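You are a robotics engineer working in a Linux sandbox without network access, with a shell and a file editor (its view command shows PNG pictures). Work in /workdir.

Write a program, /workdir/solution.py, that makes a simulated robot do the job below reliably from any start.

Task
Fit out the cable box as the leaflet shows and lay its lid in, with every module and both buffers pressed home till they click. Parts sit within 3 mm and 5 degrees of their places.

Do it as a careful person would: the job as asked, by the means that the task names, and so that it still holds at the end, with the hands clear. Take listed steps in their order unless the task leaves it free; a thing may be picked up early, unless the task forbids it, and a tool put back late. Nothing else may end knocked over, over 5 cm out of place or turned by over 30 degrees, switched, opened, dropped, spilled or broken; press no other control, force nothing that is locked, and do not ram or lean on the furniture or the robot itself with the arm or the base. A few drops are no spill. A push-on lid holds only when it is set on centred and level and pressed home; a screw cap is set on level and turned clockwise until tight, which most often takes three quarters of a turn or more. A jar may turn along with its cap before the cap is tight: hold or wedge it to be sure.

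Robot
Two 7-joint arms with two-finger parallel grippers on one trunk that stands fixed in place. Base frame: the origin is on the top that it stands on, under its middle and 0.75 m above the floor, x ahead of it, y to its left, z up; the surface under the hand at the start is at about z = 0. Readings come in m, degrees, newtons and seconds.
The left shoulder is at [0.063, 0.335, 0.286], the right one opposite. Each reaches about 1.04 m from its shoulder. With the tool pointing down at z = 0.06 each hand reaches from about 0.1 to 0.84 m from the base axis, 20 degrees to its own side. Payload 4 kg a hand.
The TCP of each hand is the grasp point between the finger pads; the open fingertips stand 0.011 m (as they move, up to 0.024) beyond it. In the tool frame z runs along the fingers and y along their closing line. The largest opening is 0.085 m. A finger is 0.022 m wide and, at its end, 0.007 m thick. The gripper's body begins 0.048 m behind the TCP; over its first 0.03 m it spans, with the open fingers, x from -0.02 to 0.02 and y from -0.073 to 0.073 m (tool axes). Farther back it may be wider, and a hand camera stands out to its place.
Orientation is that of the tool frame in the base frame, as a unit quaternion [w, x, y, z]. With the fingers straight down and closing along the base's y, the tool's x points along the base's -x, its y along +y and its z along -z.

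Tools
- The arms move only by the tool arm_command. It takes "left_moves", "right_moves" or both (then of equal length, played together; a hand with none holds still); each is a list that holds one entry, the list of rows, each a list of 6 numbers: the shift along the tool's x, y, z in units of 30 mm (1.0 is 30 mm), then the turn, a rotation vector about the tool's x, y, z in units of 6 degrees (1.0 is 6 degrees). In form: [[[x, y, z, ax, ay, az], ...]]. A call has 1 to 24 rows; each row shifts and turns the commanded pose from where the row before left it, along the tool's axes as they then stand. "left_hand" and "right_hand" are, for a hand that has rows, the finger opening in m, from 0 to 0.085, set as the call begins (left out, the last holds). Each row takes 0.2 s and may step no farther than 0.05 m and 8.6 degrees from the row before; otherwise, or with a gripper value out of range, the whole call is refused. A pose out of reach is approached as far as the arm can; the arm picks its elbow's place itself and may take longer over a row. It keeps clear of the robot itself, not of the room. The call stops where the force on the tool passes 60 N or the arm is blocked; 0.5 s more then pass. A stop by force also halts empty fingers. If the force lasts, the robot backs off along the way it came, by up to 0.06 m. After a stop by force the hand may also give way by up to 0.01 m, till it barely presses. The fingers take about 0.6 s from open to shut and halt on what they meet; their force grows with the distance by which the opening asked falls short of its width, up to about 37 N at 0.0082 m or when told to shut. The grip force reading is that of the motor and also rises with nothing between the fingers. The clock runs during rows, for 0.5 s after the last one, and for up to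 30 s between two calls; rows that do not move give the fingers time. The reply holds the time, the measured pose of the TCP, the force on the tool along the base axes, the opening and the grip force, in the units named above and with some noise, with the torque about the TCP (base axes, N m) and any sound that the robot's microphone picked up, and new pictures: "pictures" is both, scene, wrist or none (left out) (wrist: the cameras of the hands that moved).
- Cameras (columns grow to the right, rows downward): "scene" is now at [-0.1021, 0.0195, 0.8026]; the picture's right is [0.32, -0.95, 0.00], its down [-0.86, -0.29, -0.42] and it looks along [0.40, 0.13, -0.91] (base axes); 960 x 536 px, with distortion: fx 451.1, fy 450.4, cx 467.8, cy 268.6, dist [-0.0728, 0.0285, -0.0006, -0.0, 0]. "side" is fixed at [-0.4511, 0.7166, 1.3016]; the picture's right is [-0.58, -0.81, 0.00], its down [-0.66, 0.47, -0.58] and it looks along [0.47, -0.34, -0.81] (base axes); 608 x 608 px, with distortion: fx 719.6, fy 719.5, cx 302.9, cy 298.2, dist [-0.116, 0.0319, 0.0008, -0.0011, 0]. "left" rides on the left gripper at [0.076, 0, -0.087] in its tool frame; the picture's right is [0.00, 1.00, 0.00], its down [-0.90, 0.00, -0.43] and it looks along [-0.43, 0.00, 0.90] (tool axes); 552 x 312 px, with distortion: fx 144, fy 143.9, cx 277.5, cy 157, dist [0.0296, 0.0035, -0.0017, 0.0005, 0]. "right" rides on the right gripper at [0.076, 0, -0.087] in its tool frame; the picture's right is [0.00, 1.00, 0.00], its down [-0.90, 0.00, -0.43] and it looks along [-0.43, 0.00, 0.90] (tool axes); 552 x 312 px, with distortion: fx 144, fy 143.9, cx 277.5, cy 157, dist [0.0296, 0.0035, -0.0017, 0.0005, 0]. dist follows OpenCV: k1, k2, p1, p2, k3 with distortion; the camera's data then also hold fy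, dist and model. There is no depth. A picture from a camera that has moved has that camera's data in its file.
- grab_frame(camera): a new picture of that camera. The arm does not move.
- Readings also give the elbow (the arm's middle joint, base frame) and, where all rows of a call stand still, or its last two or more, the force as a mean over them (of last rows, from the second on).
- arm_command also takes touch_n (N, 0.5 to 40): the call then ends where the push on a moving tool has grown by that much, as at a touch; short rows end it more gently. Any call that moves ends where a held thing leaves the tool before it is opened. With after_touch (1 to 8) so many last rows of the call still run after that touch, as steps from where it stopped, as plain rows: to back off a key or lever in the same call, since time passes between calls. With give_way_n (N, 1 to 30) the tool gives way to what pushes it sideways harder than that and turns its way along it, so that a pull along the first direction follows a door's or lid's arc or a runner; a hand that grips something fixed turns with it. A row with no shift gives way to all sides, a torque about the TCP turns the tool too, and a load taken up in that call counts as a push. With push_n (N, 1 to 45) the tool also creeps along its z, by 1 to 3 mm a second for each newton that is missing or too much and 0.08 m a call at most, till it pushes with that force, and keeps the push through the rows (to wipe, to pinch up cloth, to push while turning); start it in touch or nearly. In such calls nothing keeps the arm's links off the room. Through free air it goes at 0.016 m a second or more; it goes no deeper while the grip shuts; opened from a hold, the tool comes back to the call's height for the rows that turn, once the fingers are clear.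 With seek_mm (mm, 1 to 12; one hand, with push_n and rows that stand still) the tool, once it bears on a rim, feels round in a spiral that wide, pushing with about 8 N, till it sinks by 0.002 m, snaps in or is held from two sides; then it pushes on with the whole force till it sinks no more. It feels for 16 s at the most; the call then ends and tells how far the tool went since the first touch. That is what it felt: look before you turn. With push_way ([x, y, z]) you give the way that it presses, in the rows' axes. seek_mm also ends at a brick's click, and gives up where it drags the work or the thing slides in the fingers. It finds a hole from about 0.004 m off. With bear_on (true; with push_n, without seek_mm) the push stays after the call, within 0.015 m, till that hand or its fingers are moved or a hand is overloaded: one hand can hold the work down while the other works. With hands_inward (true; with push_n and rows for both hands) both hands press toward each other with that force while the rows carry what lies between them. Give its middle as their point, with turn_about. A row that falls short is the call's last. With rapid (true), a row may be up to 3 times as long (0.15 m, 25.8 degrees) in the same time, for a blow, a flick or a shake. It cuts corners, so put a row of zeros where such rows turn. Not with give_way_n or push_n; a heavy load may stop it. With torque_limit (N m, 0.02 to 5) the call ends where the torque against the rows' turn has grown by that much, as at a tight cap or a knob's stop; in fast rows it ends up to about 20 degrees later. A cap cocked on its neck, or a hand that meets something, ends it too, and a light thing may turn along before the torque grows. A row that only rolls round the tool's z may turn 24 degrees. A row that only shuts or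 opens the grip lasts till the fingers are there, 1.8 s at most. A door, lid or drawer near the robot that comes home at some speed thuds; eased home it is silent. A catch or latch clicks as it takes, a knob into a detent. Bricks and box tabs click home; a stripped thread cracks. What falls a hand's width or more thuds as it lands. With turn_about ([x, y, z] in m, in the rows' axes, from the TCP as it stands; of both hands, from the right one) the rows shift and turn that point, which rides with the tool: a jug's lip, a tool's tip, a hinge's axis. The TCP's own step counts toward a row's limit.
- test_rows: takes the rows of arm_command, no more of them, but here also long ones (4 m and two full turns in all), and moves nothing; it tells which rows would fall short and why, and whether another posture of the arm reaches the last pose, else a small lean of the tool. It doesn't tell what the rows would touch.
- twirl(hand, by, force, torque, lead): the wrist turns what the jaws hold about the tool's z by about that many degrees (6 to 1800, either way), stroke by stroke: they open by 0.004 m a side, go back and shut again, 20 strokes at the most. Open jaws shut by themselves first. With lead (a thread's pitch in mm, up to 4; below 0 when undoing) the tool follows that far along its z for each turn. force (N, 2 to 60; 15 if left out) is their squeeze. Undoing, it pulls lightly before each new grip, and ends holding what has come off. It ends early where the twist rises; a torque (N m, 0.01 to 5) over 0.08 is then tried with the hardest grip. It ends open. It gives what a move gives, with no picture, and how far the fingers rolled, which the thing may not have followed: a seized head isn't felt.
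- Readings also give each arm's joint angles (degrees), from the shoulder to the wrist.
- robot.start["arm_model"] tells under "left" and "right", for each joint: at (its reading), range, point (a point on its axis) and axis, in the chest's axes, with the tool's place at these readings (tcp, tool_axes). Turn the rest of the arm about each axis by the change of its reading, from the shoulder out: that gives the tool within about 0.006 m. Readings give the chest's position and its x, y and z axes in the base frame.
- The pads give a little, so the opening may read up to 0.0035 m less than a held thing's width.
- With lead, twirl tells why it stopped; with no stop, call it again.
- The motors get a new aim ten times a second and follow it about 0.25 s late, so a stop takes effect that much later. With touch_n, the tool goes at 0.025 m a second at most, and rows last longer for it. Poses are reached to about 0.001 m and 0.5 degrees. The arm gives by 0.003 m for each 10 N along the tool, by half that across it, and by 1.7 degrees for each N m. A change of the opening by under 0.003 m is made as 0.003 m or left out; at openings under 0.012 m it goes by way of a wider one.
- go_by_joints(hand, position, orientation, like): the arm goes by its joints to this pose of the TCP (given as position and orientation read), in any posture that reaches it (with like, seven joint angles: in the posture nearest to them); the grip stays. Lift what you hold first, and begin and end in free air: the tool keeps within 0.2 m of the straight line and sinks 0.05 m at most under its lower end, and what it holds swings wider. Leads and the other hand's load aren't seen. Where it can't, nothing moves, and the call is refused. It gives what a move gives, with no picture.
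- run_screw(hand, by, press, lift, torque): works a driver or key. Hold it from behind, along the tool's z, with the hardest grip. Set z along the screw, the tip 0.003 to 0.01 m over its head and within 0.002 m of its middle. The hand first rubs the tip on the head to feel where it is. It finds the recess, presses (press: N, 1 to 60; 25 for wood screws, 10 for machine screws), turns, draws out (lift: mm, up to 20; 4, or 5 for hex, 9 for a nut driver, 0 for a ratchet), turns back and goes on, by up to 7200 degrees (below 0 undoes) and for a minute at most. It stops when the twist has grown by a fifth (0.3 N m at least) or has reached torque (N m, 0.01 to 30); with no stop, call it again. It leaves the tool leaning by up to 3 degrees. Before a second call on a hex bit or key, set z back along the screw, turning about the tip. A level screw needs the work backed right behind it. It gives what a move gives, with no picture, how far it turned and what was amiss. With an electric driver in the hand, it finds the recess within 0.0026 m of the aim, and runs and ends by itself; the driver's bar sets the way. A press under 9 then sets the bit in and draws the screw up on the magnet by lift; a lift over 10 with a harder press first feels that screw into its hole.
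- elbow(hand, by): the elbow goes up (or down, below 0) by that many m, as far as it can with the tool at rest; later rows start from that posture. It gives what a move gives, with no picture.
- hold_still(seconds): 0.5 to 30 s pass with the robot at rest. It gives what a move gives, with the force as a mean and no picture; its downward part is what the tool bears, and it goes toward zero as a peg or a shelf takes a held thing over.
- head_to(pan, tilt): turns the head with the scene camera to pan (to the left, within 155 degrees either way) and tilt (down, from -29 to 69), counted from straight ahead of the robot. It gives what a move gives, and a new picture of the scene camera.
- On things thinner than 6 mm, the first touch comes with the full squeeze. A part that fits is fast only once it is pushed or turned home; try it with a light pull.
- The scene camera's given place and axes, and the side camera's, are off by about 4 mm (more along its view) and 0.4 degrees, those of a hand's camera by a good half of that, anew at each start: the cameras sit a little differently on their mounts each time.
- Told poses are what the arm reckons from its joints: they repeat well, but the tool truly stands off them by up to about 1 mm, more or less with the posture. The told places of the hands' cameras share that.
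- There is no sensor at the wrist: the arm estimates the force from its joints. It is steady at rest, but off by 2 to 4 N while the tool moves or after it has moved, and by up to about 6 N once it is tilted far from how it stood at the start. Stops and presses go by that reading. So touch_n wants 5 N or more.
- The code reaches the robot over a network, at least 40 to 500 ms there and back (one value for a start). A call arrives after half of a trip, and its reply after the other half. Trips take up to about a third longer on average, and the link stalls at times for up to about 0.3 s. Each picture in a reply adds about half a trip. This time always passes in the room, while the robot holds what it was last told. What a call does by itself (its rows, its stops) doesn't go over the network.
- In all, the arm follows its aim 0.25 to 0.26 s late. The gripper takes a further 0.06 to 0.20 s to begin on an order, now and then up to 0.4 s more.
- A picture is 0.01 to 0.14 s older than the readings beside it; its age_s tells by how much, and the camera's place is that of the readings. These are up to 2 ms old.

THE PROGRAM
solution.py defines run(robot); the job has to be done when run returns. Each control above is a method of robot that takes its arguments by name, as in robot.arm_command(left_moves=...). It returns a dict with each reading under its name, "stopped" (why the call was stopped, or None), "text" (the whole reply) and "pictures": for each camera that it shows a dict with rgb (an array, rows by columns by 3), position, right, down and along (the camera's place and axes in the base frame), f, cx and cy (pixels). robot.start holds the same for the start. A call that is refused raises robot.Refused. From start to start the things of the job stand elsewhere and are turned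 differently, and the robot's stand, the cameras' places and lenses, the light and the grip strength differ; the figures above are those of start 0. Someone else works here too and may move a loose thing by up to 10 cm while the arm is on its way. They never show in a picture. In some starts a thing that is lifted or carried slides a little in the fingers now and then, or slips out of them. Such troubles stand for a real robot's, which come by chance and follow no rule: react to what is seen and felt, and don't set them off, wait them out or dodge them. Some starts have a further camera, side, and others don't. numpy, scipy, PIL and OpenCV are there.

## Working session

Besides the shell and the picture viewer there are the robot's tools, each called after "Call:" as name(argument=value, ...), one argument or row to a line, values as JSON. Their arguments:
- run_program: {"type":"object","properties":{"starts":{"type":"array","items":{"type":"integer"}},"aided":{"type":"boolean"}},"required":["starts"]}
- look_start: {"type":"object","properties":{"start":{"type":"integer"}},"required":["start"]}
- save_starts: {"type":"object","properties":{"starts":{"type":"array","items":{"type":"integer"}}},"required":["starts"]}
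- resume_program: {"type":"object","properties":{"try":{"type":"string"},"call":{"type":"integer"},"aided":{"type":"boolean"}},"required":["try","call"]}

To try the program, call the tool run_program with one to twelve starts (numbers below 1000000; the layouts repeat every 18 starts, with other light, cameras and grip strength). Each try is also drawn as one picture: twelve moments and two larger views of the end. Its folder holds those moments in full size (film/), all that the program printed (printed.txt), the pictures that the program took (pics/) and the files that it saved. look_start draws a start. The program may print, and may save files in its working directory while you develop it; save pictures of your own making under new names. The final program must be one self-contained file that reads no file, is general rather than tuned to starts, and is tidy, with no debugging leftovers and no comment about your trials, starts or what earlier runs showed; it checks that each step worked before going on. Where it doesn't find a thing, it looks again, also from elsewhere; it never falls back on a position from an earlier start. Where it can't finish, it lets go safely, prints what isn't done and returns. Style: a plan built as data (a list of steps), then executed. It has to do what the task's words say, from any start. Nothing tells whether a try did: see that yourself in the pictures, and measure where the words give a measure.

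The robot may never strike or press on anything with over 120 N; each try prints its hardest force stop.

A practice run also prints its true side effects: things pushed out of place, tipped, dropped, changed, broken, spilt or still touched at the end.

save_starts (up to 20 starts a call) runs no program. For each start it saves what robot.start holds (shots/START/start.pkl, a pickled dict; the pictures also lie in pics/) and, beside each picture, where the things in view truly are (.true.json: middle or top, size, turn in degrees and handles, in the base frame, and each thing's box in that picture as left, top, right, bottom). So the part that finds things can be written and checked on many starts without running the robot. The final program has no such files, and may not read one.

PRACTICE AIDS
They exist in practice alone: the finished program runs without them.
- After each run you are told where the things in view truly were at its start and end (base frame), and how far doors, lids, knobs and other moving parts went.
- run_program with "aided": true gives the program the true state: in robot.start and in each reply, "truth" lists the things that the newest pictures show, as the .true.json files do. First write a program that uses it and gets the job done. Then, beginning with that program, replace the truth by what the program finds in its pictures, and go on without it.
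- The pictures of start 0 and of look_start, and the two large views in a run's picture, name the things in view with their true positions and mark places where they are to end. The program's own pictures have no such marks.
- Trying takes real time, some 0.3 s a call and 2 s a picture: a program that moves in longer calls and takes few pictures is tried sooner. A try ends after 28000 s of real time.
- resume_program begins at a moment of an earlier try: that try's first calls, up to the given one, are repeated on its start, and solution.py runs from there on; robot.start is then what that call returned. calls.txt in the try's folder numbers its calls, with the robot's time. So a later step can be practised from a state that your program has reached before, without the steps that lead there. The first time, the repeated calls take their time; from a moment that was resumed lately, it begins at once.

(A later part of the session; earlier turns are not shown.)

```bash
cd /workdir; grep -v "^   " runs/017_start0/log.txt | cut -c1-190 | sed -n 18,175p
```

```text
 note buffer (192.1 321.3 5.3 | yaw -199.3 tilt 90.0) sup 0.67 shown 0 score 0.66 ok
 note buffer (111.5 149.8 5.3 | yaw -176.5 tilt 90.0) sup 0.79 shown 0 score 0.78 ok
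 cal h -1.0 {'right': [0.87, -0.06, 2.21, -0.65, 0.18, 0.07], 'left': [-1.62, 1.04, 2.06, 0.04, 0.06, -0.02]}
STEP click the switch into bay 1 call 92
 note switch (165.6 -103.3 -1.0 | yaw -259.3 tilt 0.0) sup 0.93 shown 153 score 0.76 ok
 move switch right SEAT take 0.4 (164.9 -99.6 40.1 | yaw -79.3 tilt 15.0) op65 give 0.7 (209.0 235.5 48.1 | yaw -90.5 tilt 15.0) op57 0.4s
 note switch (166.7 -103.2 -1.0 | yaw -259.3 tilt 0.0) sup 0.97 shown 78 score 0.00 ok
 note switch (208.7 231.7 88.4 | yaw 89.7 tilt 0.5) sup 0.82 shown 83 score 0.00 ok
 hold [-0.1  0.5  0.2] [-0.   0.2  0.1]
 note box (196.0 121.9 -1.0 | yaw -90.6 tilt 0.0) sup 0.83 shown 308 score 0.00 ok
 note switch (208.8 231.3 28.8 | yaw 89.1 tilt 0.0) sup 0.76 shown 83 score 0.00 ok
 hold [-0.2  0.5  0.4] [-0.   0.4  0.1]
 note box (196.0 122.2 -1.0 | yaw -90.6 tilt 0.0) sup 0.68 shown 342 score 0.00 ok
 entered True [0.2 0.2 5. ]
 note box (196.1 122.2 -1.0 | yaw -90.4 tilt 0.0) sup 0.75 shown 891 score 0.00 ok
 note switch (209.9 229.5 7.7 | yaw 89.7 tilt 3.2) sup 0.87 shown 146 score 0.58 ok
 misfit switch aside 1.8 high 0.7 askew 3.2
PRINT Done: click the switch into bay 1.
STEP click a socket into bay 2 call 126
 note socket (267.1 -87.1 -1.0 | yaw -129.1 tilt 0.0) sup 0.75 shown 171 score 0.56 ok
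 move socket right SEAT take 0.3 (267.1 -87.1 40.6 | yaw -129.1 tilt 0.0) op65 give 0.3 (208.5 177.1 48.6 | yaw -90.4 tilt 0.0) op57 0.4s
 note socket (267.1 -87.0 -1.0 | yaw -129.2 tilt 0.0) sup 0.87 shown 58 score 0.00 ok
 note socket (208.2 176.5 87.2 | yaw 89.6 tilt 1.7) sup 0.61 shown 79 score 0.00 ok
 hold [-1.   0.2  2. ] [ 0.1  1.6 -0.2]
 note box (195.9 122.1 -1.0 | yaw -90.5 tilt 0.0) sup 0.84 shown 311 score 0.00 ok
 note socket (208.7 176.9 29.2 | yaw 89.8 tilt 0.2) sup 0.58 shown 80 score 0.00 ok
 hold [-1.3  0.5  1.9] [ 0.1  1.5 -0.4]
 note box (196.3 122.0 -1.0 | yaw -90.5 tilt 0.0) sup 0.80 shown 388 score 0.00 ok
 entered True [ 0.6 -0.   6.5]
 note box (196.1 122.1 -1.0 | yaw -90.5 tilt 0.0) sup 0.78 shown 951 score 0.00 ok
 note socket (210.7 174.7 8.9 | yaw 89.4 tilt 4.5) sup 0.75 shown 148 score 0.45 ok
 misfit socket aside 1.8 high 1.9 askew 4.5
 note box (196.3 122.1 -1.0 | yaw -90.4 tilt 0.0) sup 0.79 shown 946 score 0.00 ok
 note socket (208.0 175.7 5.8 | yaw -269.8 tilt 3.6) sup 0.76 shown 147 score 0.53 ok
 misfit socket aside 1.0 high -1.2 askew 3.6
PRINT Done: click a socket into bay 2.
STEP click a socket into bay 3 call 173
 note socket (188.7 -294.4 -1.0 | yaw 66.5 tilt 0.0) sup 0.87 shown 159 score 0.67 ok
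 move socket left SEAT take 0.6 (190.2 -291.0 40.1 | yaw -113.5 tilt 15.0) op65 give 0.8 (208.3 118.3 48.1 | yaw 89.6 tilt 15.0) op57 0.3s
 note socket (188.3 -294.7 -1.0 | yaw 66.4 tilt 0.0) sup 0.94 shown 78 score 0.00 ok
 note socket (207.9 122.3 88.8 | yaw -90.2 tilt 0.6) sup 0.67 shown 83 score 0.00 ok
 hold [-0.2 -0.3  0.2] [0.  0.4 0. ]
 note box (195.8 121.6 -1.0 | yaw -90.5 tilt 0.0) sup 0.98 shown 366 score 0.00 ok
 note socket (209.0 123.3 28.3 | yaw -90.8 tilt 2.5) sup 0.72 shown 81 score 0.00 ok
 hold [-0.8 -0.5  1.6] [-0.  -1.8  0.1]
 note box (195.8 121.5 -1.0 | yaw -90.5 tilt 0.0) sup 0.95 shown 356 score 0.00 ok
 entered True [-1.6 -0.1  3. ]
 note box (194.4 122.3 -1.0 | yaw -90.3 tilt 0.0) sup 0.71 shown 890 score 0.00 ok
 note socket (205.9 122.1 7.7 | yaw -90.0 tilt 1.1) sup 0.72 shown 172 score 0.54 ok
 misfit socket aside 0.4 high 0.7 askew 1.1
PRINT Done: click a socket into bay 3.
STEP click the charger into bay 4 call 209
 note charger (143.4 -211.8 -1.0 | yaw 53.4 tilt 0.0) sup 0.92 shown 155 score 0.71 ok
 move charger left SEAT take 0.4 (143.4 -211.8 40.6 | yaw -126.6 tilt 0.0) op65 give 0.5 (206.1 67.2 48.6 | yaw 89.7 tilt 0.0) op57 0.4s
 note charger (142.7 -211.8 -1.0 | yaw 53.3 tilt 0.0) sup 0.89 shown 58 score 0.00 ok
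 note charger (206.3 67.4 88.9 | yaw 89.7 tilt 0.1) sup 0.75 shown 80 score 0.00 ok
 hold [-0.5 -0.4  0. ] [ 0.  -0.1 -0.1]
 note box (195.6 121.7 -1.0 | yaw -90.4 tilt 0.0) sup 0.96 shown 322 score 0.00 ok
 note charger (207.4 66.7 29.2 | yaw 89.8 tilt 0.2) sup 0.88 shown 79 score 0.00 ok
 hold [-0.3 -0.5  0.1] [ 0.1 -0.2 -0.2]
 note box (195.5 121.6 -1.0 | yaw -90.4 tilt 0.0) sup 0.94 shown 414 score 0.00 ok
 entered True [-0.2  0.1  5.6]
 note box (195.6 121.6 -1.0 | yaw -90.5 tilt 0.0) sup 0.89 shown 852 score 0.00 ok
 note charger (207.3 66.5 8.1 | yaw 89.0 tilt 1.0) sup 0.88 shown 184 score 0.69 ok
 misfit charger aside 0.1 high 1.1 askew 1.1
PRINT Done: click the charger into bay 4.
STEP click the data module into bay 5 call 240
 note data module (48.8 156.7 -1.0 | yaw -4.1 tilt 0.0) sup 0.94 shown 145 score 0.79 ok
 move data module right SEAT take 0.3 (48.8 156.7 40.6 | yaw -4.1 tilt 0.0) op65 give 0.4 (206.7 11.5 48.6 | yaw -90.5 tilt 0.0) op57 0.4s
 note data module (47.9 156.3 -1.0 | yaw -4.2 tilt 0.0) sup 0.94 shown 58 score 0.00 ok
 note data module (206.5 11.4 88.8 | yaw -90.5 tilt 0.3) sup 0.82 shown 80 score 0.00 ok
 hold [-0.1  0.5  0.2] [-0.  -0.3  0.1]
 note box (196.5 121.9 -1.0 | yaw -90.6 tilt 0.0) sup 0.86 shown 274 score 0.00 ok
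 note data module (208.1 11.5 29.0 | yaw -90.6 tilt 0.6) sup 0.90 shown 80 score 0.00 ok
 hold [-0.4  0.5  0.2] [-0.1 -0.6  0.2]
 note box (196.6 122.5 -1.0 | yaw -90.5 tilt 0.0) sup 0.90 shown 304 score 0.00 ok
 entered True [ 0.4 -0.   5.6]
 note box (196.1 122.0 -1.0 | yaw -90.5 tilt 0.0) sup 0.67 shown 460 score 0.00 ok
 note data module (207.8 11.9 6.5 | yaw -90.6 tilt 1.0) sup 0.88 shown 182 score 0.62 ok
 misfit data module aside 0.4 high -0.5 askew 1.0
PRINT Done: click the data module into bay 5.
STEP slide a grommet into the left notch call 278
 note grommet (-9.6 313.4 -1.0 | yaw 18.7 tilt 0.0) sup 0.69 shown 130 score 0.55 ok
 move grommet left via (481.5 -116.0 -1.0 | yaw 0.0 tilt 0.0) take 1.5 (-22.0 309.2 27.1 | yaw 18.7 tilt 45.0) op58 give 1.4 (468.4 -116.0 27.1 | yaw 0.0 tilt 45.0) op58 2.6s
 note grommet (-6.5 312.7 -1.0 | yaw 18.2 tilt 0.0) sup 0.93 shown 33 score 0.00 ok
 note grommet (478.5 -116.4 -1.0 | yaw 0.3 tilt 0.0) sup 0.87 shown 120 score 0.68 ok
 move grommet right SEAT take 0.2 (478.5 -116.4 38.2 | yaw -89.7 tilt 0.0) op32 give 0.4 (197.4 280.4 66.2 | yaw -180.5 tilt 0.0) op24 0.5s
 note grommet (479.4 -115.4 -1.0 | yaw 0.4 tilt 0.0) sup 0.85 shown 35 score 0.00 ok
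 note grommet (197.4 280.6 123.4 | yaw 89.6 tilt 0.1) sup 0.80 shown 44 score 0.00 ok
 hold [0.1 0.3 0. ] [ 0.  -0.1  0.1]
 note box (196.0 121.6 -1.0 | yaw -90.5 tilt 0.0) sup 0.82 shown 249 score 0.00 ok
 note grommet (197.2 280.4 63.1 | yaw 89.5 tilt 0.1) sup 0.73 shown 46 score 0.00 ok
 hold [-0.   0.1  0. ] [ 0.1 -0.1  0.1]
 note box (196.1 121.0 -1.0 | yaw -90.6 tilt 0.0) sup 0.89 shown 416 score 0.00 ok
 entered True [-0.4 -0.3 -0.4]
 note box (196.4 121.2 -1.0 | yaw -90.5 tilt 0.0) sup 0.78 shown 565 score 0.00 ok
 note grommet (196.3 280.2 26.0 | yaw 89.6 tilt 1.7) sup 0.67 shown 109 score 0.53 ok
 misfit grommet aside 1.0 high -1.0 askew 1.7
PRINT Done: slide a grommet into the left notch.
STEP slide a grommet into the right notch call 348
 note grommet (368.8 629.7 -1.0 | yaw 25.6 tilt 0.0) sup 0.84 shown 121 score 0.65 ok
 move grommet left SEAT take 0.3 (368.8 629.7 38.2 | yaw -64.4 tilt 0.0) op32 give 0.4 (195.1 -37.3 66.2 | yaw -180.5 tilt 0.0) op24 0.5s
 note grommet (368.5 629.2 -1.0 | yaw 25.4 tilt 0.0) sup 0.87 shown 35 score 0.00 ok
 note grommet (193.6 -37.0 120.9 | yaw 89.7 tilt 1.2) sup 0.84 shown 41 score 0.00 ok
 hold [-1.5 -0.5  2. ] [-0.  -1.3  0. ]
 note box (195.2 121.9 -1.0 | yaw -90.5 tilt 0.0) sup 0.71 shown 233 score 0.00 ok
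 note grommet (193.5 -36.9 63.8 | yaw 89.4 tilt 0.2) sup 0.88 shown 45 score 0.00 ok
 hold [-1.5 -0.7  2. ] [-0.1 -1.3 -0.1]
 note box (195.0 122.0 -1.0 | yaw -90.5 tilt 0.0) sup 0.91 shown 426 score 0.00 ok
 entered True [ 0.  -0.7 -1.5]
 note box (195.4 121.7 -1.0 | yaw -90.4 tilt 0.0) sup 0.82 shown 765 score 0.00 ok
 note grommet (195.5 -37.0 26.7 | yaw 89.4 tilt 1.2) sup 0.72 shown 103 score 0.57 ok
 misfit grommet aside 1.0 high -0.3 askew 1.2
PRINT Done: slide a grommet into the right notch.
STEP set the frame on the box call 385
 note frame (348.7 359.0 -2.8 | yaw -88.8 tilt 0.0) sup 0.80 shown 824 score 0.66 ok
 move frame left SEAT take 1.3 (409.9 360.3 25.3 | yaw -268.8 tilt 0.0) op24 give 0.5 (256.6 121.3 70.1 | yaw 89.6 tilt 0.0) op38 0.2s
 note frame (349.3 357.9 -2.8 | yaw -88.9 tilt 0.0) sup 0.70 shown 332 score 0.00 ok
 note frame (196.0 122.0 126.1 | yaw -90.5 tilt 0.7) sup 0.86 shown 845 score 0.00 ok
 hold [-0.5 -0.4 -3. ] [-0.7  0.2  0.2]
 note box (196.2 121.5 -1.0 | yaw -90.5 tilt 0.0) sup 0.83 shown 371 score 0.00 ok
 note frame (196.3 120.2 62.7 | yaw -90.5 tilt 0.4) sup 0.86 shown 815 score 0.00 ok
 hold [-0.5 -0.4 -2.7] [-1.1  0.2  0.2]
 note box (195.5 121.9 -1.0 | yaw -90.7 tilt 0.0) sup 0.74 shown 418 score 0.00 ok
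 entered True [-0.   0.1 -0. ]
 note box (195.1 121.8 -1.0 | yaw -90.4 tilt 0.0) sup 0.72 shown 262 score 0.00 ok
 note frame (195.3 121.8 42.4 | yaw -90.4 tilt 0.2) sup 0.87 shown 860 score 0.70 ok
 misfit frame aside 0.3 high 0.4 askew 0.2
PRINT Done: set the frame on the box.
STEP click a buffer into the left hole call 420
 note buffer (192.0 322.5 5.4 | yaw -198.7 tilt 90.0) sup 0.67 shown 0 score 0.66 ok
 move buffer right via (363.8 188.9 5.4 | yaw 90.0 tilt 90.0) take 2.1 (185.0 325.1 24.8 | yaw -91.3 tilt 4.6) op40 give 2.2 (364.0 196.4 24.8 | yaw -162.6 tilt 4.6) op40 15.6s
 note buffer (192.1 323.4 5.4 | yaw -203.6 tilt 90.0) sup 0.68 shown 0 score 0.67 ok
 note buffer (364.0 188.7 5.4 | yaw 87.1 tilt 90.0) sup 0.59 shown 0 score 0.59 ok
 move buffer left SEAT take 2.2 (365.6 219.8 21.7 | yaw 87.1 tilt 60.0) op32 give 1.6 (174.9 243.7 73.2 | yaw -210.4 tilt 30.0) op20 3.9s
 note buffer (362.3 187.4 5.4 | yaw 86.7 tilt 90.0) sup 0.90 shown 0 score 0.91 ok
PRINT While trying to click a buffer into the left hole: the robot refused go_by_joints: it found no way there; nothing moved.
 note buffer (363.7 188.8 5.4 | yaw -267.5 tilt 90.0) sup 0.75 shown 0 score 0.75 ok
 move buffer left SEAT take 2.2 (362.4 219.9 21.7 | yaw -267.5 tilt 60.0) op32 give 3.1 (174.9 243.7 73.2 | yaw -210.4 tilt 30.0) op20 6.8s
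 note buffer (362.6 188.7 5.4 | yaw -269.8 tilt 90.0) sup 0.88 shown 0 score 0.87 ok
PRINT While trying to click a buffer into the left hole: the robot refused go_by_joints: it found no way there; nothing moved.
 note buffer (79.1 -204.8 5.4 | yaw 45.9 tilt 90.0) sup 0.70 shown 0 score 0.70 ok
 move buffer right SEAT take 3.9 (100.8 -182.4 21.7 | yaw 45.9 tilt 60.0) op32 give 1.5 (174.9 243.7 73.2 | yaw -210.4 tilt 30.0) op20 7.2s
 note buffer (79.2 -204.7 5.4 | yaw 47.2 tilt 90.0) sup 0.78 shown 0 score 0.78 ok
PRINT While trying to click a buffer into the left hole: the robot refused go_by_joints: it found no way there; nothing moved.
 note buffer (480.1 -106.3 5.4 | yaw -83.0 tilt 90.0) sup 0.41 shown 0 score 0.40 ok
 move buffer right SEAT take 2.7 (483.9 -137.2 21.7 | yaw -83.0 tilt 60.0) op32 give 3.0 (174.9 243.7 73.2 | yaw -210.4 tilt 30.0) op20 7.0s
 note buffer (480.3 -106.9 5.4 | yaw -84.6 tilt 90.0) sup 0.82 shown 0 score 0.81 ok
PRINT While trying to click a buffer into the left hole: the robot refused go_by_joints: it found no way there; nothing moved.
 note buffer (482.3 -107.2 5.4 | yaw -90.4 tilt 90.0) sup 0.49 shown 0 score 0.49 ok
 move buffer right SEAT take 3.0 (482.1 -138.4 21.7 | yaw -90.4 tilt 60.0) op32 give 4.5 (174.9 243.7 73.2 | yaw -210.4 tilt 30.0) op20 10.7s
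 note buffer (481.8 -107.6 5.4 | yaw -90.9 tilt 90.0) sup 0.85 shown 0 score 0.85 ok
PRINT While trying to click a buffer into the left hole: the robot refused go_by_joints: it found no way there; nothing moved.
 note buffer (481.5 -106.5 5.4 | yaw -89.6 tilt 90.0) sup 0.43 shown 0 score 0.41 ok
 move buffer right SEAT take 3.0 (481.7 -137.6 21.7 | yaw -89.6 tilt 60.0) op32 give 6.0 (174.9 243.7 73.2 | yaw -210.4 tilt 30.0) op20 13.9s
 note buffer (480.8 -106.9 5.4 | yaw -88.4 tilt 90.0) sup 0.78 shown 0 score 0.78 ok
PRINT While trying to click a buffer into the left hole: the robot refused go_by_joints: it found no way there; nothing moved.
 note buffer (483.6 -107.3 5.4 | yaw -96.7 tilt 90.0) sup 0.52 shown 0 score 0.52 ok
```

```bash
cd /workdir && awk '/STEP click a buffer/{f=1} f' runs/017_start0/log.txt | grep -v "view " | cut -c1-230 | sed -n 30,62p; grep -n REFUSED runs/017_start*/log.txt | cut -c1-200
```

```text
   c446 t979 cpu68 arm {'right_moves': 13, 'touch_n': 6} (364.3 196.4 30.2 | yaw -162.6 tilt 4.7) q [58, 54, 0, 74, -4, 48, -38] F [0.6, 1.5, -1.0] w17.5   
   c447 t982 cpu68 arm {'right_moves': 8, 'touch_n': 6} (364.6 196.5 25.4 | yaw -162.6 tilt 4.7) q [58, 55, 0, 74, -4, 48, -38] F [-0.7, 0.2, -0.2] w17.5  stopped in row 8 (right hand): the force on the tool changed by as much as 
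   c448 t983 cpu68 arm {'right_moves': 5, 'touch_n': 6} (364.6 196.7 25.4 | yaw -162.6 tilt 4.5) q [59, 55, 1, 74, -4, 48, -38] F [0.1, 0.4, -0.5] w17.5  stopped in row 5 (right hand): the force on the tool changed by as much as w
   c449 t984 cpu68 arm {'right_moves': 1, 'right_hand': 0.04} (364.6 196.7 25.3 | yaw -162.6 tilt 4.5) q [59, 55, 1, 74, -4, 48, -38] F [0.2, 0.6, -0.8] w39.1   
   c450 t985 cpu68 arm {'right_moves': 1} (364.6 196.7 30.8 | yaw -162.6 tilt 4.5) q [59, 54, 1, 74, -4, 49, -38] F [0.4, 0.0, -0.9] w39.1   
   c451 t987 cpu68 arm {'right_moves': 6} (364.3 195.7 91.0 | yaw -162.6 tilt 4.5) q [59, 49, 1, 72, -4, 56, -39] F [1.6, 1.2, -1.0] w39.1   
   c452 t988 cpu69 go_ {'hand': 'right', 'like': [62.0, 51.0, 0.0, 76.0, -0.0, 53.0, -32.0]} (333.9 181.1 53.0 | yaw -149.9 tilt 0.1) q [61, 51, -1, 75, 1, 54, -32] F [1.3, 0.6, -2.3] w39.1   
   c453 t989 cpu69 arm {'right_moves': 1, 'pictures': 'wrist'} (333.6 181.5 53.4 | yaw -150.0 tilt 0.0) q [61, 51, -1, 75, 1, 54, -32] F [1.3, 0.4, -2.1] w39.1   
   c454 t995 cpu69 go_ {'hand': 'right', 'like': [68.0, 56.0, 0.0, 66.0, 22.0, 63.0, 70.0]} (377.8 190.0 62.3 | yaw -30.0 tilt 20.0) q [68, 56, -2, 66, 24, 63, 69] F [-0.7, 1.6, -2.0] w39.1   
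   c455 t996 cpu69 arm {'right_moves': 1, 'pictures': 'wrist'} (377.7 190.0 62.4 | yaw -30.0 tilt 20.0) q [68, 56, -2, 66, 24, 63, 69] F [-0.6, 1.7, -1.9] w39.1   
 note buffer (364.0 188.7 5.4 | yaw 87.1 tilt 90.0) sup 0.59 shown 0 score 0.59 ok
 move buffer left SEAT take 2.2 (365.6 219.8 21.7 | yaw 87.1 tilt 60.0) op32 give 1.6 (174.9 243.7 73.2 | yaw -210.4 tilt 30.0) op20 3.9s
   c456 t1002 cpu73 arm {'left_moves': 1, 'left_hand': 0.032} (151.7 419.9 1276.9 | yaw -139.7 tilt 28.1) q [-43, -12, 0, 25, 1, 15, -5] F [0.5, -0.7, 1.9] w32.7   
   c457 t1004 cpu73 go_ {'hand': 'right', 'like': [71.0, 22.0, -1.0, 46.0, 12.0, 39.0, 69.0]} (328.5 364.6 711.5 | yaw -57.2 tilt 74.3) q [69, 22, -5, 46, 15, 39, 68] F [0.3, 1.6, -3.6] w39.1   
   c458 t1007 cpu73 go_ {'hand': 'right', 'like': [75.0, -12.0, 0.0, 25.0, 0.0, 15.0, 69.0]} (92.0 -204.4 1277.0 | yaw -171.7 tilt 28.1) q [75, -12, 0, 25, -1, 15, 70] F [1.8, 4.1, -4.0] w39.1   
   c459 t1012 cpu75 go_ {'hand': 'left', 'like': [14.0, -12.0, 0.0, 25.0, 0.0, 15.0, -6.0]} (184.9 298.5 1276.9 | yaw -198.6 tilt 28.1) q [13, -12, 0, 25, -2, 15, -4] F [1.3, 1.5, -0.4] w32.7   
   c460 t1016 cpu75 go_ {'hand': 'left', 'like': [-6.0, -0.0, 0.0, 67.0, 65.0, -41.0, -28.0]} (544.1 198.6 1003.4 | yaw -174.7 tilt 56.4) q [-1, 0, 5, 67, 65, -41, -28] F [1.9, 0.6, -0.1] w32.7   
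   c461 t1020 cpu75 go_ {'hand': 'left', 'like': [-26.0, 11.0, 0.0, 108.0, 131.0, -97.0, -50.0]} (364.4 220.4 387.8 | yaw 87.1 tilt 60.1) q [-25, 11, 2, 109, 130, -97, -49] F [3.8, 1.2, 0.1] w32.7   
   c462 t1023 cpu75 go_ {'hand': 'left', 'like': [-26.0, 50.0, 0.0, 124.0, 122.0, -63.0, -6.0]} (365.1 220.0 87.8 | yaw 87.2 tilt 60.1) q [-27, 50, 0, 124, 122, -63, -6] F [4.5, 1.6, 0.2] w32.7   
   c463 test_rows {'left_moves': 5} every row is in reach
   c464 t1024 cpu75 arm {'left_moves': 1, 'pictures': 'wrist'} (365.2 220.0 87.9 | yaw 87.2 tilt 60.0) q [-27, 50, 0, 124, 122, -63, -6] F [4.3, 1.6, 0.1] w32.7   
 note buffer (362.3 187.4 5.4 | yaw 86.7 tilt 90.0) sup 0.90 shown 0 score 0.91 ok
   c465 t1025 cpu75 arm {'left_moves': 1} (364.6 218.7 87.8 | yaw 86.7 tilt 60.0) q [-26, 50, 0, 124, 122, -63, -6] F [3.6, 0.8, 0.4] w32.7   
   c466 t1028 cpu75 arm {'left_moves': 13, 'touch_n': 6} (364.5 219.0 27.2 | yaw 86.8 tilt 60.1) q [-27, 60, -1, 121, 119, -59, 1] F [3.0, 2.2, 0.9] w32.7   
   c467 t1030 cpu75 arm {'left_moves': 13, 'touch_n': 6} (364.6 218.9 20.9 | yaw 86.7 tilt 60.1) q [-27, 61, -1, 121, 119, -58, 2] F [3.4, 0.8, 1.6] w32.7  stopped in row 8 (left hand): the force on the tool changed by as much as 
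   c468 t1032 cpu75 arm {'left_moves': 9, 'touch_n': 6} (364.7 219.0 20.9 | yaw 86.7 tilt 60.1) q [-27, 61, -1, 121, 119, -58, 2] F [3.1, 1.2, 1.4] w32.7  stopped in row 4 (left hand): the force on the tool changed by as much as w
   c469 t1032 cpu75 arm {'left_moves': 1} (363.3 218.7 22.2 | yaw 86.7 tilt 60.0) q [-27, 61, -1, 121, 119, -58, 2] F [3.5, 0.3, 0.1] w32.7   
   c470 t1034 cpu75 arm {'left_moves': 1, 'left_hand': 0.0} (363.5 218.7 22.1 | yaw 86.3 tilt 60.0) q [-27, 61, -1, 121, 119, -58, 1] F [3.4, 1.3, -0.9] w11.8   
   c471 t1034 cpu75 arm {'left_moves': 1} (363.4 218.8 28.2 | yaw 86.3 tilt 60.0) q [-27, 60, -1, 121, 120, -59, 1] F [2.7, 0.4, 0.2] w11.8   
   c472 t1036 cpu75 arm {'left_moves': 5} (365.3 219.4 87.8 | yaw 87.4 tilt 59.7) q [-27, 50, 0, 124, 122, -62, -6] F [3.1, 1.4, 1.4] w11.8   
   c473 t1039 cpu75 go_ {'hand': 'left', 'like': [-27.0, 20.0, -0.0, 118.0, 131.0, -84.0, -35.0]} (364.5 220.5 288.8 | yaw 87.2 tilt 59.8) q [-26, 20, 1, 118, 131, -85, -35] F [4.8, 1.1, 0.2] w11.8   
   c474 t1044 cpu75 go_ {'hand': 'left', 'like': [3.0, 6.0, -0.0, 124.0, 65.0, -13.0, -21.0]} (588.9 234.8 328.4 | yaw -219.7 tilt 56.0) q [0, 6, -4, 124, 65, -13, -20] F [1.9, -0.6, 0.9] w11.8   
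   c go_by_joints {'hand': 'left', 'like': [33.0, -8.0, 0.0, 130.0, 0.0, 58.0, -6.0]} REFUSED the robot refused go_by_joints: it found no way there; nothing moved
runs/017_start0/log.txt:725:   c go_by_joints {'hand': 'left', 'like': [33.0, -8.0, 0.0, 130.0, 0.0, 58.0, -6.0]} REFUSED the robot refused go_by_joints: it found no way there; nothing moved
runs/017_start0/log.txt:766:   c go_by_joints {'hand': 'left', 'like': [-36.0, -8.0, 0.0, 130.0, 0.0, 58.0, -3.0]} REFUSED the robot refused go_by_joints: it found no way there; nothing moved
runs/017_start0/log.txt:769:   c go_by_joints {'hand': 'left', 'like': [-28.0, 33.0, 0.0, 126.0, 126.0, -71.0, -19.0]} REFUSED the robot refused go_by_joints: it found no way there; nothing moved
runs/017_start0/log.txt:770:   c go_by_joints {'hand': 'left', 'like': [-15.0, 6.0, 1.0, 105.0, 54.0, 35.0, -58.0]} REFUSED the robot refused go_by_joints: it found no way there; nothing moved
runs/017_start0/log.txt:771:   c go_by_joints {'hand': 'left', 'like': [15.0, -8.0, 0.0, 130.0, 0.0, 58.0, -58.0]} REFUSED the robot refused go_by_joints: it found no way there; nothing moved
runs/017_start0/log.txt:772:   c go_by_joints {'hand': 'left', 'like': [8.0, -8.0, 0.0, 130.0, 0.0, 58.0, 1.0]} REFUSED the robot refused go_by_joints: it found no way there; nothing moved
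runs/017_start0/log.txt:773:   c go_by_joints {'hand': 'left', 'like': [-50.0, 25.0, -12.0, 116.0, 41.0, 30.0, 45.0]} REFUSED the robot refused go_by_joints: it found no way there; nothing moved
runs/017_start0/log.txt:774:   c go_by_joints {'hand': 'left', 'like': [-12.0, 6.0, 1.0, 105.0, 54.0, 35.0, 41.0]} REFUSED the robot refused go_by_joints: it found no way there; nothing moved
runs/017_start0/log.txt:775:   c go_by_joints {'hand': 'left', 'like': [42.0, -8.0, 0.0, 130.0, 0.0, 58.0, -15.0]} REFUSED the robot refused go_by_joints: it found no way there; nothing moved
runs/017_start0/log.txt:776:   c go_by_joints {'hand': 'left', 'like': [-64.0, 17.0, 7.0, 121.0, 85.0, 4.0, -82.0]} REFUSED the robot refused go_by_joints: it found no way there; nothing moved
runs/017_start0/log.txt:777:   c go_by_joints {'hand': 'left', 'like': [-15.0, 6.0, 1.0, 105.0, 54.0, 35.0, -58.0]} REFUSED the robot refused go_by_joints: it found no way there; nothing moved
runs/017_start0/log.txt:778:   c go_by_joints {'hand': 'left', 'like': [-15.0, 6.0, 1.0, 105.0, 54.0, 35.0, 46.0]} REFUSED the robot refused go_by_joints: it found no way there; nothing moved
runs/017_start0/log.txt:779:   c go_by_joints {'hand': 'left', 'like': [5.0, -8.0, 0.0, 130.0, 0.0, 58.0, -58.0]} REFUSED the robot refused go_by_joints: it found no way there; nothing moved
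runs/017_start0/log.txt:780:   c go_by_joints {'hand': 'left', 'like': [17.0, -8.0, 0.0, 130.0, 0.0, 58.0, -58.0]} REFUSED the robot refused go_by_joints: it found no way there; nothing moved
runs/017_start0/log.txt:781:   c go_by_joints {'hand': 'left', 'like': [5.0, -8.0, 0.0, 130.0, 0.0, 58.0, -58.0]} REFUSED the robot refused go_by_joints: it found no way there; nothing moved
runs/017_start0/log.txt:782:   c go_by_joints {'hand': 'left', 'like': [34.0, -2.0, 1.0, 125.0, 54.0, 23.0, 48.0]} REFUSED the robot refused go_by_joints: it found no way there; nothing moved
runs/017_start0/log.txt:783:   c go_by_joints {'hand': 'left', 'like': [-46.0, 29.0, 1.0, 109.0, 39.0, 36.0, 53.0]} REFUSED the robot refused go_by_joints: it found no way there; nothing moved
runs/017_start0/log.txt:784:   c go_by_joints {'hand': 'left', 'like': [-20.0, 31.0, 13.0, 120.0, 57.0, 24.0, -107.0]} REFUSED the robot refused go_by_joints: it found no way there; nothing moved
runs/017_start0/log.txt:785:   c go_by_joints {'hand': 'left', 'like': [-38.0, 28.0, 13.0, 124.0, 34.0, 31.0, -111.0]} REFUSED the robot refused go_by_joints: it found no way there; nothing moved
runs/017_start0/log.txt:786:   c go_by_joints {'hand': 'left', 'like': [-61.0, 18.0, 7.0, 119.0, 81.0, 7.0, -82.0]} REFUSED the robot refused go_by_joints: it found no way there; nothing moved
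runs/017_start0/log.txt:829:   c go_by_joints {'hand': 'right', 'like': [60.0, 45.0, 0.0, 80.0, -35.0, 60.0, -71.0]} REFUSED the robot refused go_by_joints: it found no way there; nothing moved
runs/017_start0/log.txt:831:   c go_by_joints {'hand': 'right', 'like': [37.0, 33.0, -15.0, 113.0, 43.0, 22.0, 53.0]} REFUSED the robot refused go_by_joints: it found no way there; nothing moved
runs/017_start0/log.txt:867:   c go_by_joints {'hand': 'right', 'like': [60.0, 45.0, 0.0, 80.0, -35.0, 60.0, -71.0]} REFUSED the robot refused go_by_joints: it found no way there; nothing moved
runs/017_start0/log.txt:871:   c go_by_joints {'hand': 'right', 'like': [38.0, 51.0, 0.0, 118.0, 58.0, -54.0, -11.0]} REFUSED the robot refused go_by_joints: it found no way there; nothing moved
runs/017_start0/log.txt:908:   c go_by_joints {'hand': 'right', 'like': [60.0, 45.0, 0.0, 80.0, -35.0, 60.0, -71.0]} REFUSED the robot refused go_by_joints: it found no way there; nothing moved
runs/017_start0/log.txt:912:   c go_by_joints {'hand': 'right', 'like': [38.0, 51.0, 0.0, 118.0, 58.0, -54.0, -11.0]} REFUSED the robot refused go_by_joints: it found no way there; nothing moved
runs/017_start0/log.txt:949:   c go_by_joints {'hand': 'right', 'like': [60.0, 45.0, 0.0, 80.0, -35.0, 60.0, -71.0]} REFUSED the robot refused go_by_joints: it found no way there; nothing moved
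runs/017_start0/log.txt:953:   c go_by_joints {'hand': 'right', 'like': [38.0, 51.0, 0.0, 118.0, 58.0, -54.0, -11.0]} REFUSED the robot refused go_by_joints: it found no way there; nothing moved
runs/017_start2/log.txt:645:   c go_by_joints {'hand': 'right', 'like': [37.0, 29.0, 0.0, 113.0, -8.0, 67.0, -10.0]} REFUSED the robot refused go_by_joints: it found no way there; nothing moved
runs/017_start2/log.txt:647:   c go_by_joints {'hand': 'right', 'like': [113.0, -8.0, 0.0, 130.0, 0.0, 58.0, -159.0]} REFUSED the robot refused go_by_joints: it found no way there; nothing moved
runs/017_start2/log.txt:680:   c go_by_joints {'hand': 'right', 'like': [37.0, 29.0, 0.0, 113.0, -8.0, 67.0, -10.0]} REFUSED the robot refused go_by_joints: it found no way there; nothing moved
runs/017_start2/log.txt:682:   c go_by_joints {'hand': 'right', 'like': [48.0, -8.0, 0.0, 130.0, 0.0, 58.0, -158.0]} REFUSED the robot refused go_by_joints: it found no way there; nothing moved
runs/017_start2/log.txt:751:   c go_by_joints {'hand': 'left', 'like': [118.0, -8.0, 0.0, 130.0, 0.0, 58.0, -4.0]} REFUSED the robot refused go_by_joints: it found no way there; nothing moved
```

```bash
cd /workdir && awk '/STEP click the switch/{f=1} f' runs/017_start0/log.txt | grep -v "view " | grep "^   " | sed -e "s/'//g" | cut -c1-210 | sed -n 1,34p; ls -la runs/017_start0 | head -30; ls runs/017_start0/pics | wc -l; ls -l --time-style=full-iso runs/017_start*/state*.pkl | cut -c30-
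```

```text
   c93 t275 cpu31 go_ {hand: left, like: [75.0, 33.0, 0.0, 110.0, 0.0, 36.0, 15.0]} (166.2 -72.3 76.9 | yaw 89.8 tilt 0.2) q [74, 33, -2, 110, 2, 37, 13] F [2.1, -0.5, 1.2] w0.0   
   c94 t275 cpu31 arm {left_moves: 1, pictures: wrist} (166.5 -72.5 76.7 | yaw 90.0 tilt 0.2) q [74, 33, -2, 110, 2, 37, 13] F [2.1, -0.5, 1.2] w0.0   
   c95 t280 cpu31 go_ {hand: left, like: [63.0, 36.0, 0.0, 108.0, -32.0, 39.0, -67.0]} (159.5 -107.5 83.7 | yaw -150.2 tilt 19.9) q [64, 36, 0, 108, -33, 40, -67] F [0.6, 0.3, -0.2] w0.0   
   c96 t281 cpu31 arm {left_moves: 1, pictures: wrist} (159.5 -107.4 83.6 | yaw -150.2 tilt 19.9) q [64, 36, 0, 108, -33, 40, -67] F [0.6, 0.4, -0.2] w0.0   
   c97 t283 cpu31 arm {right_moves: 1, right_hand: 0.065} (25.3 -206.0 1276.8 | yaw -119.2 tilt 28.1) q [103, -12, 1, 25, -5, 15, 51] F [3.0, 4.1, -1.9] w65.4   
   c98 t285 cpu31 go_ {hand: left, like: [62.0, 12.0, 0.0, 67.0, -16.0, 27.0, -67.0]} (351.3 -297.1 682.6 | yaw -183.5 tilt 75.2) q [62, 12, 0, 66, -16, 28, -67] F [4.2, -0.3, -0.7] w0.0   
   c99 t288 cpu31 go_ {hand: left, like: [60.0, -12.0, 0.0, 25.0, 0.0, 15.0, -67.0]} (122.9 218.3 1277.1 | yaw 55.5 tilt 28.2) q [59, -12, 0, 25, -2, 15, -67] F [3.2, 2.7, 0.1] w0.0   
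   c100 t291 cpu32 go_ {hand: right, like: [88.0, -2.0, 0.0, 58.0, -3.0, 48.0, 35.0]} (67.1 214.4 809.1 | yaw -81.2 tilt 76.2) q [86, -2, -2, 58, -3, 48, 35] F [0.6, -0.1, -1.2] w65.4   
   c101 t293 cpu32 go_ {hand: right, like: [74.0, 8.0, 0.0, 90.0, 0.0, 82.0, 19.0]} (163.7 24.6 349.0 | yaw -87.0 tilt 0.2) q [73, 8, -1, 90, 0, 82, 20] F [-0.5, 1.0, -0.6] w65.4   
   c102 t296 cpu32 go_ {hand: right, like: [74.0, 22.0, 0.0, 127.0, 10.0, 45.0, 19.0]} (164.5 -99.5 106.3 | yaw -79.5 tilt 14.9) q [72, 22, -2, 127, 11, 45, 18] F [-0.4, 1.3, -2.1] w65.4   
   c103 test_rows {right_moves: 5} every row is in reach
   c104 t297 cpu32 arm {right_moves: 1, pictures: wrist} (164.4 -99.4 106.2 | yaw -79.5 tilt 14.9) q [72, 22, -2, 127, 11, 45, 18] F [-0.6, 1.5, -2.2] w65.4   
   c105 t297 cpu32 arm {right_moves: 1} (166.1 -99.7 106.1 | yaw -79.0 tilt 14.9) q [72, 22, -2, 127, 11, 45, 18] F [0.5, 1.5, -1.2] w65.4   
   c106 t301 cpu32 arm {right_moves: 13, touch_n: 6} (166.0 -99.7 45.4 | yaw -79.4 tilt 14.9) q [73, 32, -1, 130, 14, 33, 15] F [0.2, 0.8, -2.3] w65.4   
   c107 t302 cpu32 arm {right_moves: 2, touch_n: 6} (166.0 -99.6 40.6 | yaw -79.5 tilt 14.9) q [73, 33, -1, 130, 14, 32, 15] F [-0.9, 2.0, -1.6] w65.4   
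   c108 t303 cpu32 arm {right_moves: 1, right_hand: 0.0} (166.0 -99.2 40.6 | yaw -79.5 tilt 15.4) q [73, 33, -1, 129, 14, 32, 15] F [0.0, 0.2, -0.2] w44.8   
   c109 t304 cpu32 arm {right_moves: 1} (165.9 -99.6 45.7 | yaw -79.5 tilt 15.4) q [73, 32, -1, 129, 13, 33, 15] F [0.2, 1.7, -0.6] w44.8   
   c110 t306 cpu32 arm {right_moves: 6} (165.1 -99.5 106.3 | yaw -79.4 tilt 14.8) q [71, 22, -3, 127, 11, 45, 18] F [0.9, -0.4, -3.8] w44.8   
   c111 t310 cpu32 go_ {hand: right, like: [77.0, 58.0, 0.0, 46.0, 3.0, 90.0, 12.0]} (208.0 235.5 129.2 | yaw -90.2 tilt 14.8) q [76, 58, -2, 46, 5, 90, 12] F [0.2, -0.2, -2.2] w44.8   
   c112 test_rows {right_moves: 5} every row is in reach
   c113 t311 cpu32 arm {right_moves: 1, pictures: wrist} (208.1 235.4 129.6 | yaw -90.2 tilt 14.8) q [76, 58, -2, 47, 5, 90, 12] F [0.3, -0.2, -2.0] w44.8   
   c114 t314 cpu32 arm {right_moves: 12, touch_n: 6} (208.4 235.6 70.1 | yaw -90.7 tilt 15.4) q [76, 62, -2, 49, 5, 84, 11] F [0.6, 1.6, -1.9] w44.8   
   c115 t315 cpu32 arm {right_moves: 1, pictures: wrist} (208.4 235.6 70.1 | yaw -90.7 tilt 15.4) q [76, 62, -2, 49, 5, 84, 11] F [0.6, 1.5, -1.9] w44.8   
   c116 t316 cpu32 arm {right_moves: 1, touch_n: 6} (208.5 235.6 70.1 | yaw -90.7 tilt 15.4) q [76, 62, -2, 49, 5, 84, 11] F [0.6, 1.5, -1.9] w44.8   
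   c117 t320 cpu32 arm {right_moves: 18, touch_n: 6} (208.9 236.1 53.9 | yaw -90.8 tilt 15.5) q [76, 63, -2, 49, 5, 82, 11] F [1.6, 1.5, -1.3] w44.8  stopped in row 15 (right hand): the force on the tool change
   c118 t321 cpu32 arm {right_moves: 7, touch_n: 6} (208.9 236.1 53.4 | yaw -90.7 tilt 15.4) q [76, 64, -2, 50, 5, 82, 11] F [1.4, 1.5, -1.7] w44.8  stopped in row 5 (right hand): the force on the tool changed 
   c119 t325 cpu32 arm {right_moves: 18, touch_n: 25} (208.7 235.8 48.4 | yaw -90.7 tilt 15.4) q [76, 64, -2, 50, 5, 82, 10] F [0.9, 1.3, -0.7] w44.8 [heard: snap] stopped in row 17 (right hand): the force on t
   c120 t326 cpu32 arm {right_moves: 1, right_hand: 0.057} (208.7 235.8 48.4 | yaw -90.7 tilt 15.4) q [76, 64, -2, 50, 5, 82, 10] F [1.1, 1.5, -0.9] w56.6   
   c121 t328 cpu32 arm {right_moves: 4} (209.0 236.5 69.7 | yaw -90.8 tilt 15.5) q [76, 62, -2, 49, 5, 84, 11] F [0.3, 1.8, -1.4] w56.6   
   c122 t330 cpu32 arm {right_moves: 6} (208.7 235.5 130.5 | yaw -90.5 tilt 15.1) q [76, 59, -3, 46, 5, 91, 11] F [0.2, 2.3, -2.6] w56.6   
   c123 t332 cpu32 go_ {hand: right, like: [74.0, 45.0, 0.0, 81.0, -0.0, 53.0, 16.0]} (208.4 202.0 84.5 | yaw -90.0 tilt 0.3) q [74, 45, -1, 81, 1, 54, 14] F [-1.0, 0.1, -0.3] w56.6   
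   c124 t333 cpu32 arm {right_moves: 1, pictures: wrist} (208.5 201.9 84.3 | yaw -90.0 tilt 0.3) q [74, 46, -1, 81, 1, 54, 14] F [-1.0, 0.1, -0.3] w56.6   
   c125 t339 cpu32 go_ {hand: right, like: [65.0, 48.0, 0.0, 79.0, -25.0, 54.0, -81.0]} (201.7 236.2 91.1 | yaw -209.6 tilt 20.1) q [66, 48, 0, 79, -26, 54, -80] F [2.1, 0.3, 0.4] w56.6   
   c126 t340 cpu32 arm {right_moves: 1, pictures: wrist} (201.8 236.1 91.1 | yaw -210.2 tilt 20.1) q [66, 48, 1, 79, -26, 54, -80] F [1.6, 0.3, 0.3] w56.6   
total 102800
drwxr-xr-x  4 agent agent      4096 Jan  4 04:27 .
drwxr-xr-x 35 agent agent      4096 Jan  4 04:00 ..
-rw-r--r--  1 agent agent     21272 Jan  1  1970 calls.txt
drwxr-xr-x  2 agent agent      4096 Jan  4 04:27 film
-rw-r--r--  1 agent agent   1114291 Jan  1  1970 film.png
-rw-r--r--  1 agent agent    179632 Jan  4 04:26 log.txt
drwxr-xr-x  2 agent agent     12288 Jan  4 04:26 pics
-rw-r--r--  1 agent agent       973 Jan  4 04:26 printed.txt
-rw-r--r--  1 agent agent    100081 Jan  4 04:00 solution.py
-rw-r--r--  1 agent agent      3123 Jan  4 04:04 state0.pkl
-rw-r--r--  1 agent agent      3123 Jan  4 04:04 state1.pkl
-rw-r--r--  1 agent agent      3123 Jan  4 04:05 state2.pkl
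-rw-r--r--  1 agent agent      3123 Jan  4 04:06 state3.pkl
-rw-r--r--  1 agent agent      3123 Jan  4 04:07 state4.pkl
-rw-r--r--  1 agent agent      3124 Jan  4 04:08 state5.pkl
-rw-r--r--  1 agent agent      3124 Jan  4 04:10 state6.pkl
-rw-r--r--  1 agent agent      3124 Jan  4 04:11 state7.pkl
-rw-r--r--  1 agent agent      3124 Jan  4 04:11 state8.pkl
-rw-r--r--  1 agent agent      3198 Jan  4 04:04 stock.pkl
-rw-r--r--  1 agent agent 103760971 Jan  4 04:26 views.pkl
348
 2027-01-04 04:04:06.048852386 +0000 runs/017_start0/state0.pkl
 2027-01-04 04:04:57.354881748 +0000 runs/017_start0/state1.pkl
 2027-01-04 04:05:58.555098190 +0000 runs/017_start0/state2.pkl
 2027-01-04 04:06:46.189959071 +0000 runs/017_start0/state3.pkl
 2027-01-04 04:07:29.919097535 +0000 runs/017_start0/state4.pkl
 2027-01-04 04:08:15.741849513 +0000 runs/017_start0/state5.pkl
 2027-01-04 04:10:05.203097839 +0000 runs/017_start0/state6.pkl
 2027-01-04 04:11:11.120002870 +0000 runs/017_start0/state7.pkl
 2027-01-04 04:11:47.176569701 +0000 runs/017_start0/state8.pkl
 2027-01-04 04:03:10.364545455 +0000 runs/017_start2/state0.pkl
 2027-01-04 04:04:23.266607280 +0000 runs/017_start2/state1.pkl
 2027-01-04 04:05:23.246524395 +0000 runs/017_start2/state2.pkl
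 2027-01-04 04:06:24.380886321 +0000 runs/017_start2/state3.pkl
 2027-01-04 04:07:19.242470121 +0000 runs/017_start2/state4.pkl
 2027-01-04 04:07:57.985003292 +0000 runs/017_start2/state5.pkl
 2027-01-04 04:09:04.062141743 +0000 runs/017_start2/state6.pkl
 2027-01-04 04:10:21.305257849 +0000 runs/017_start2/state7.pkl
 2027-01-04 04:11:03.134517796 +0000 runs/017_start2/state8.pkl
```

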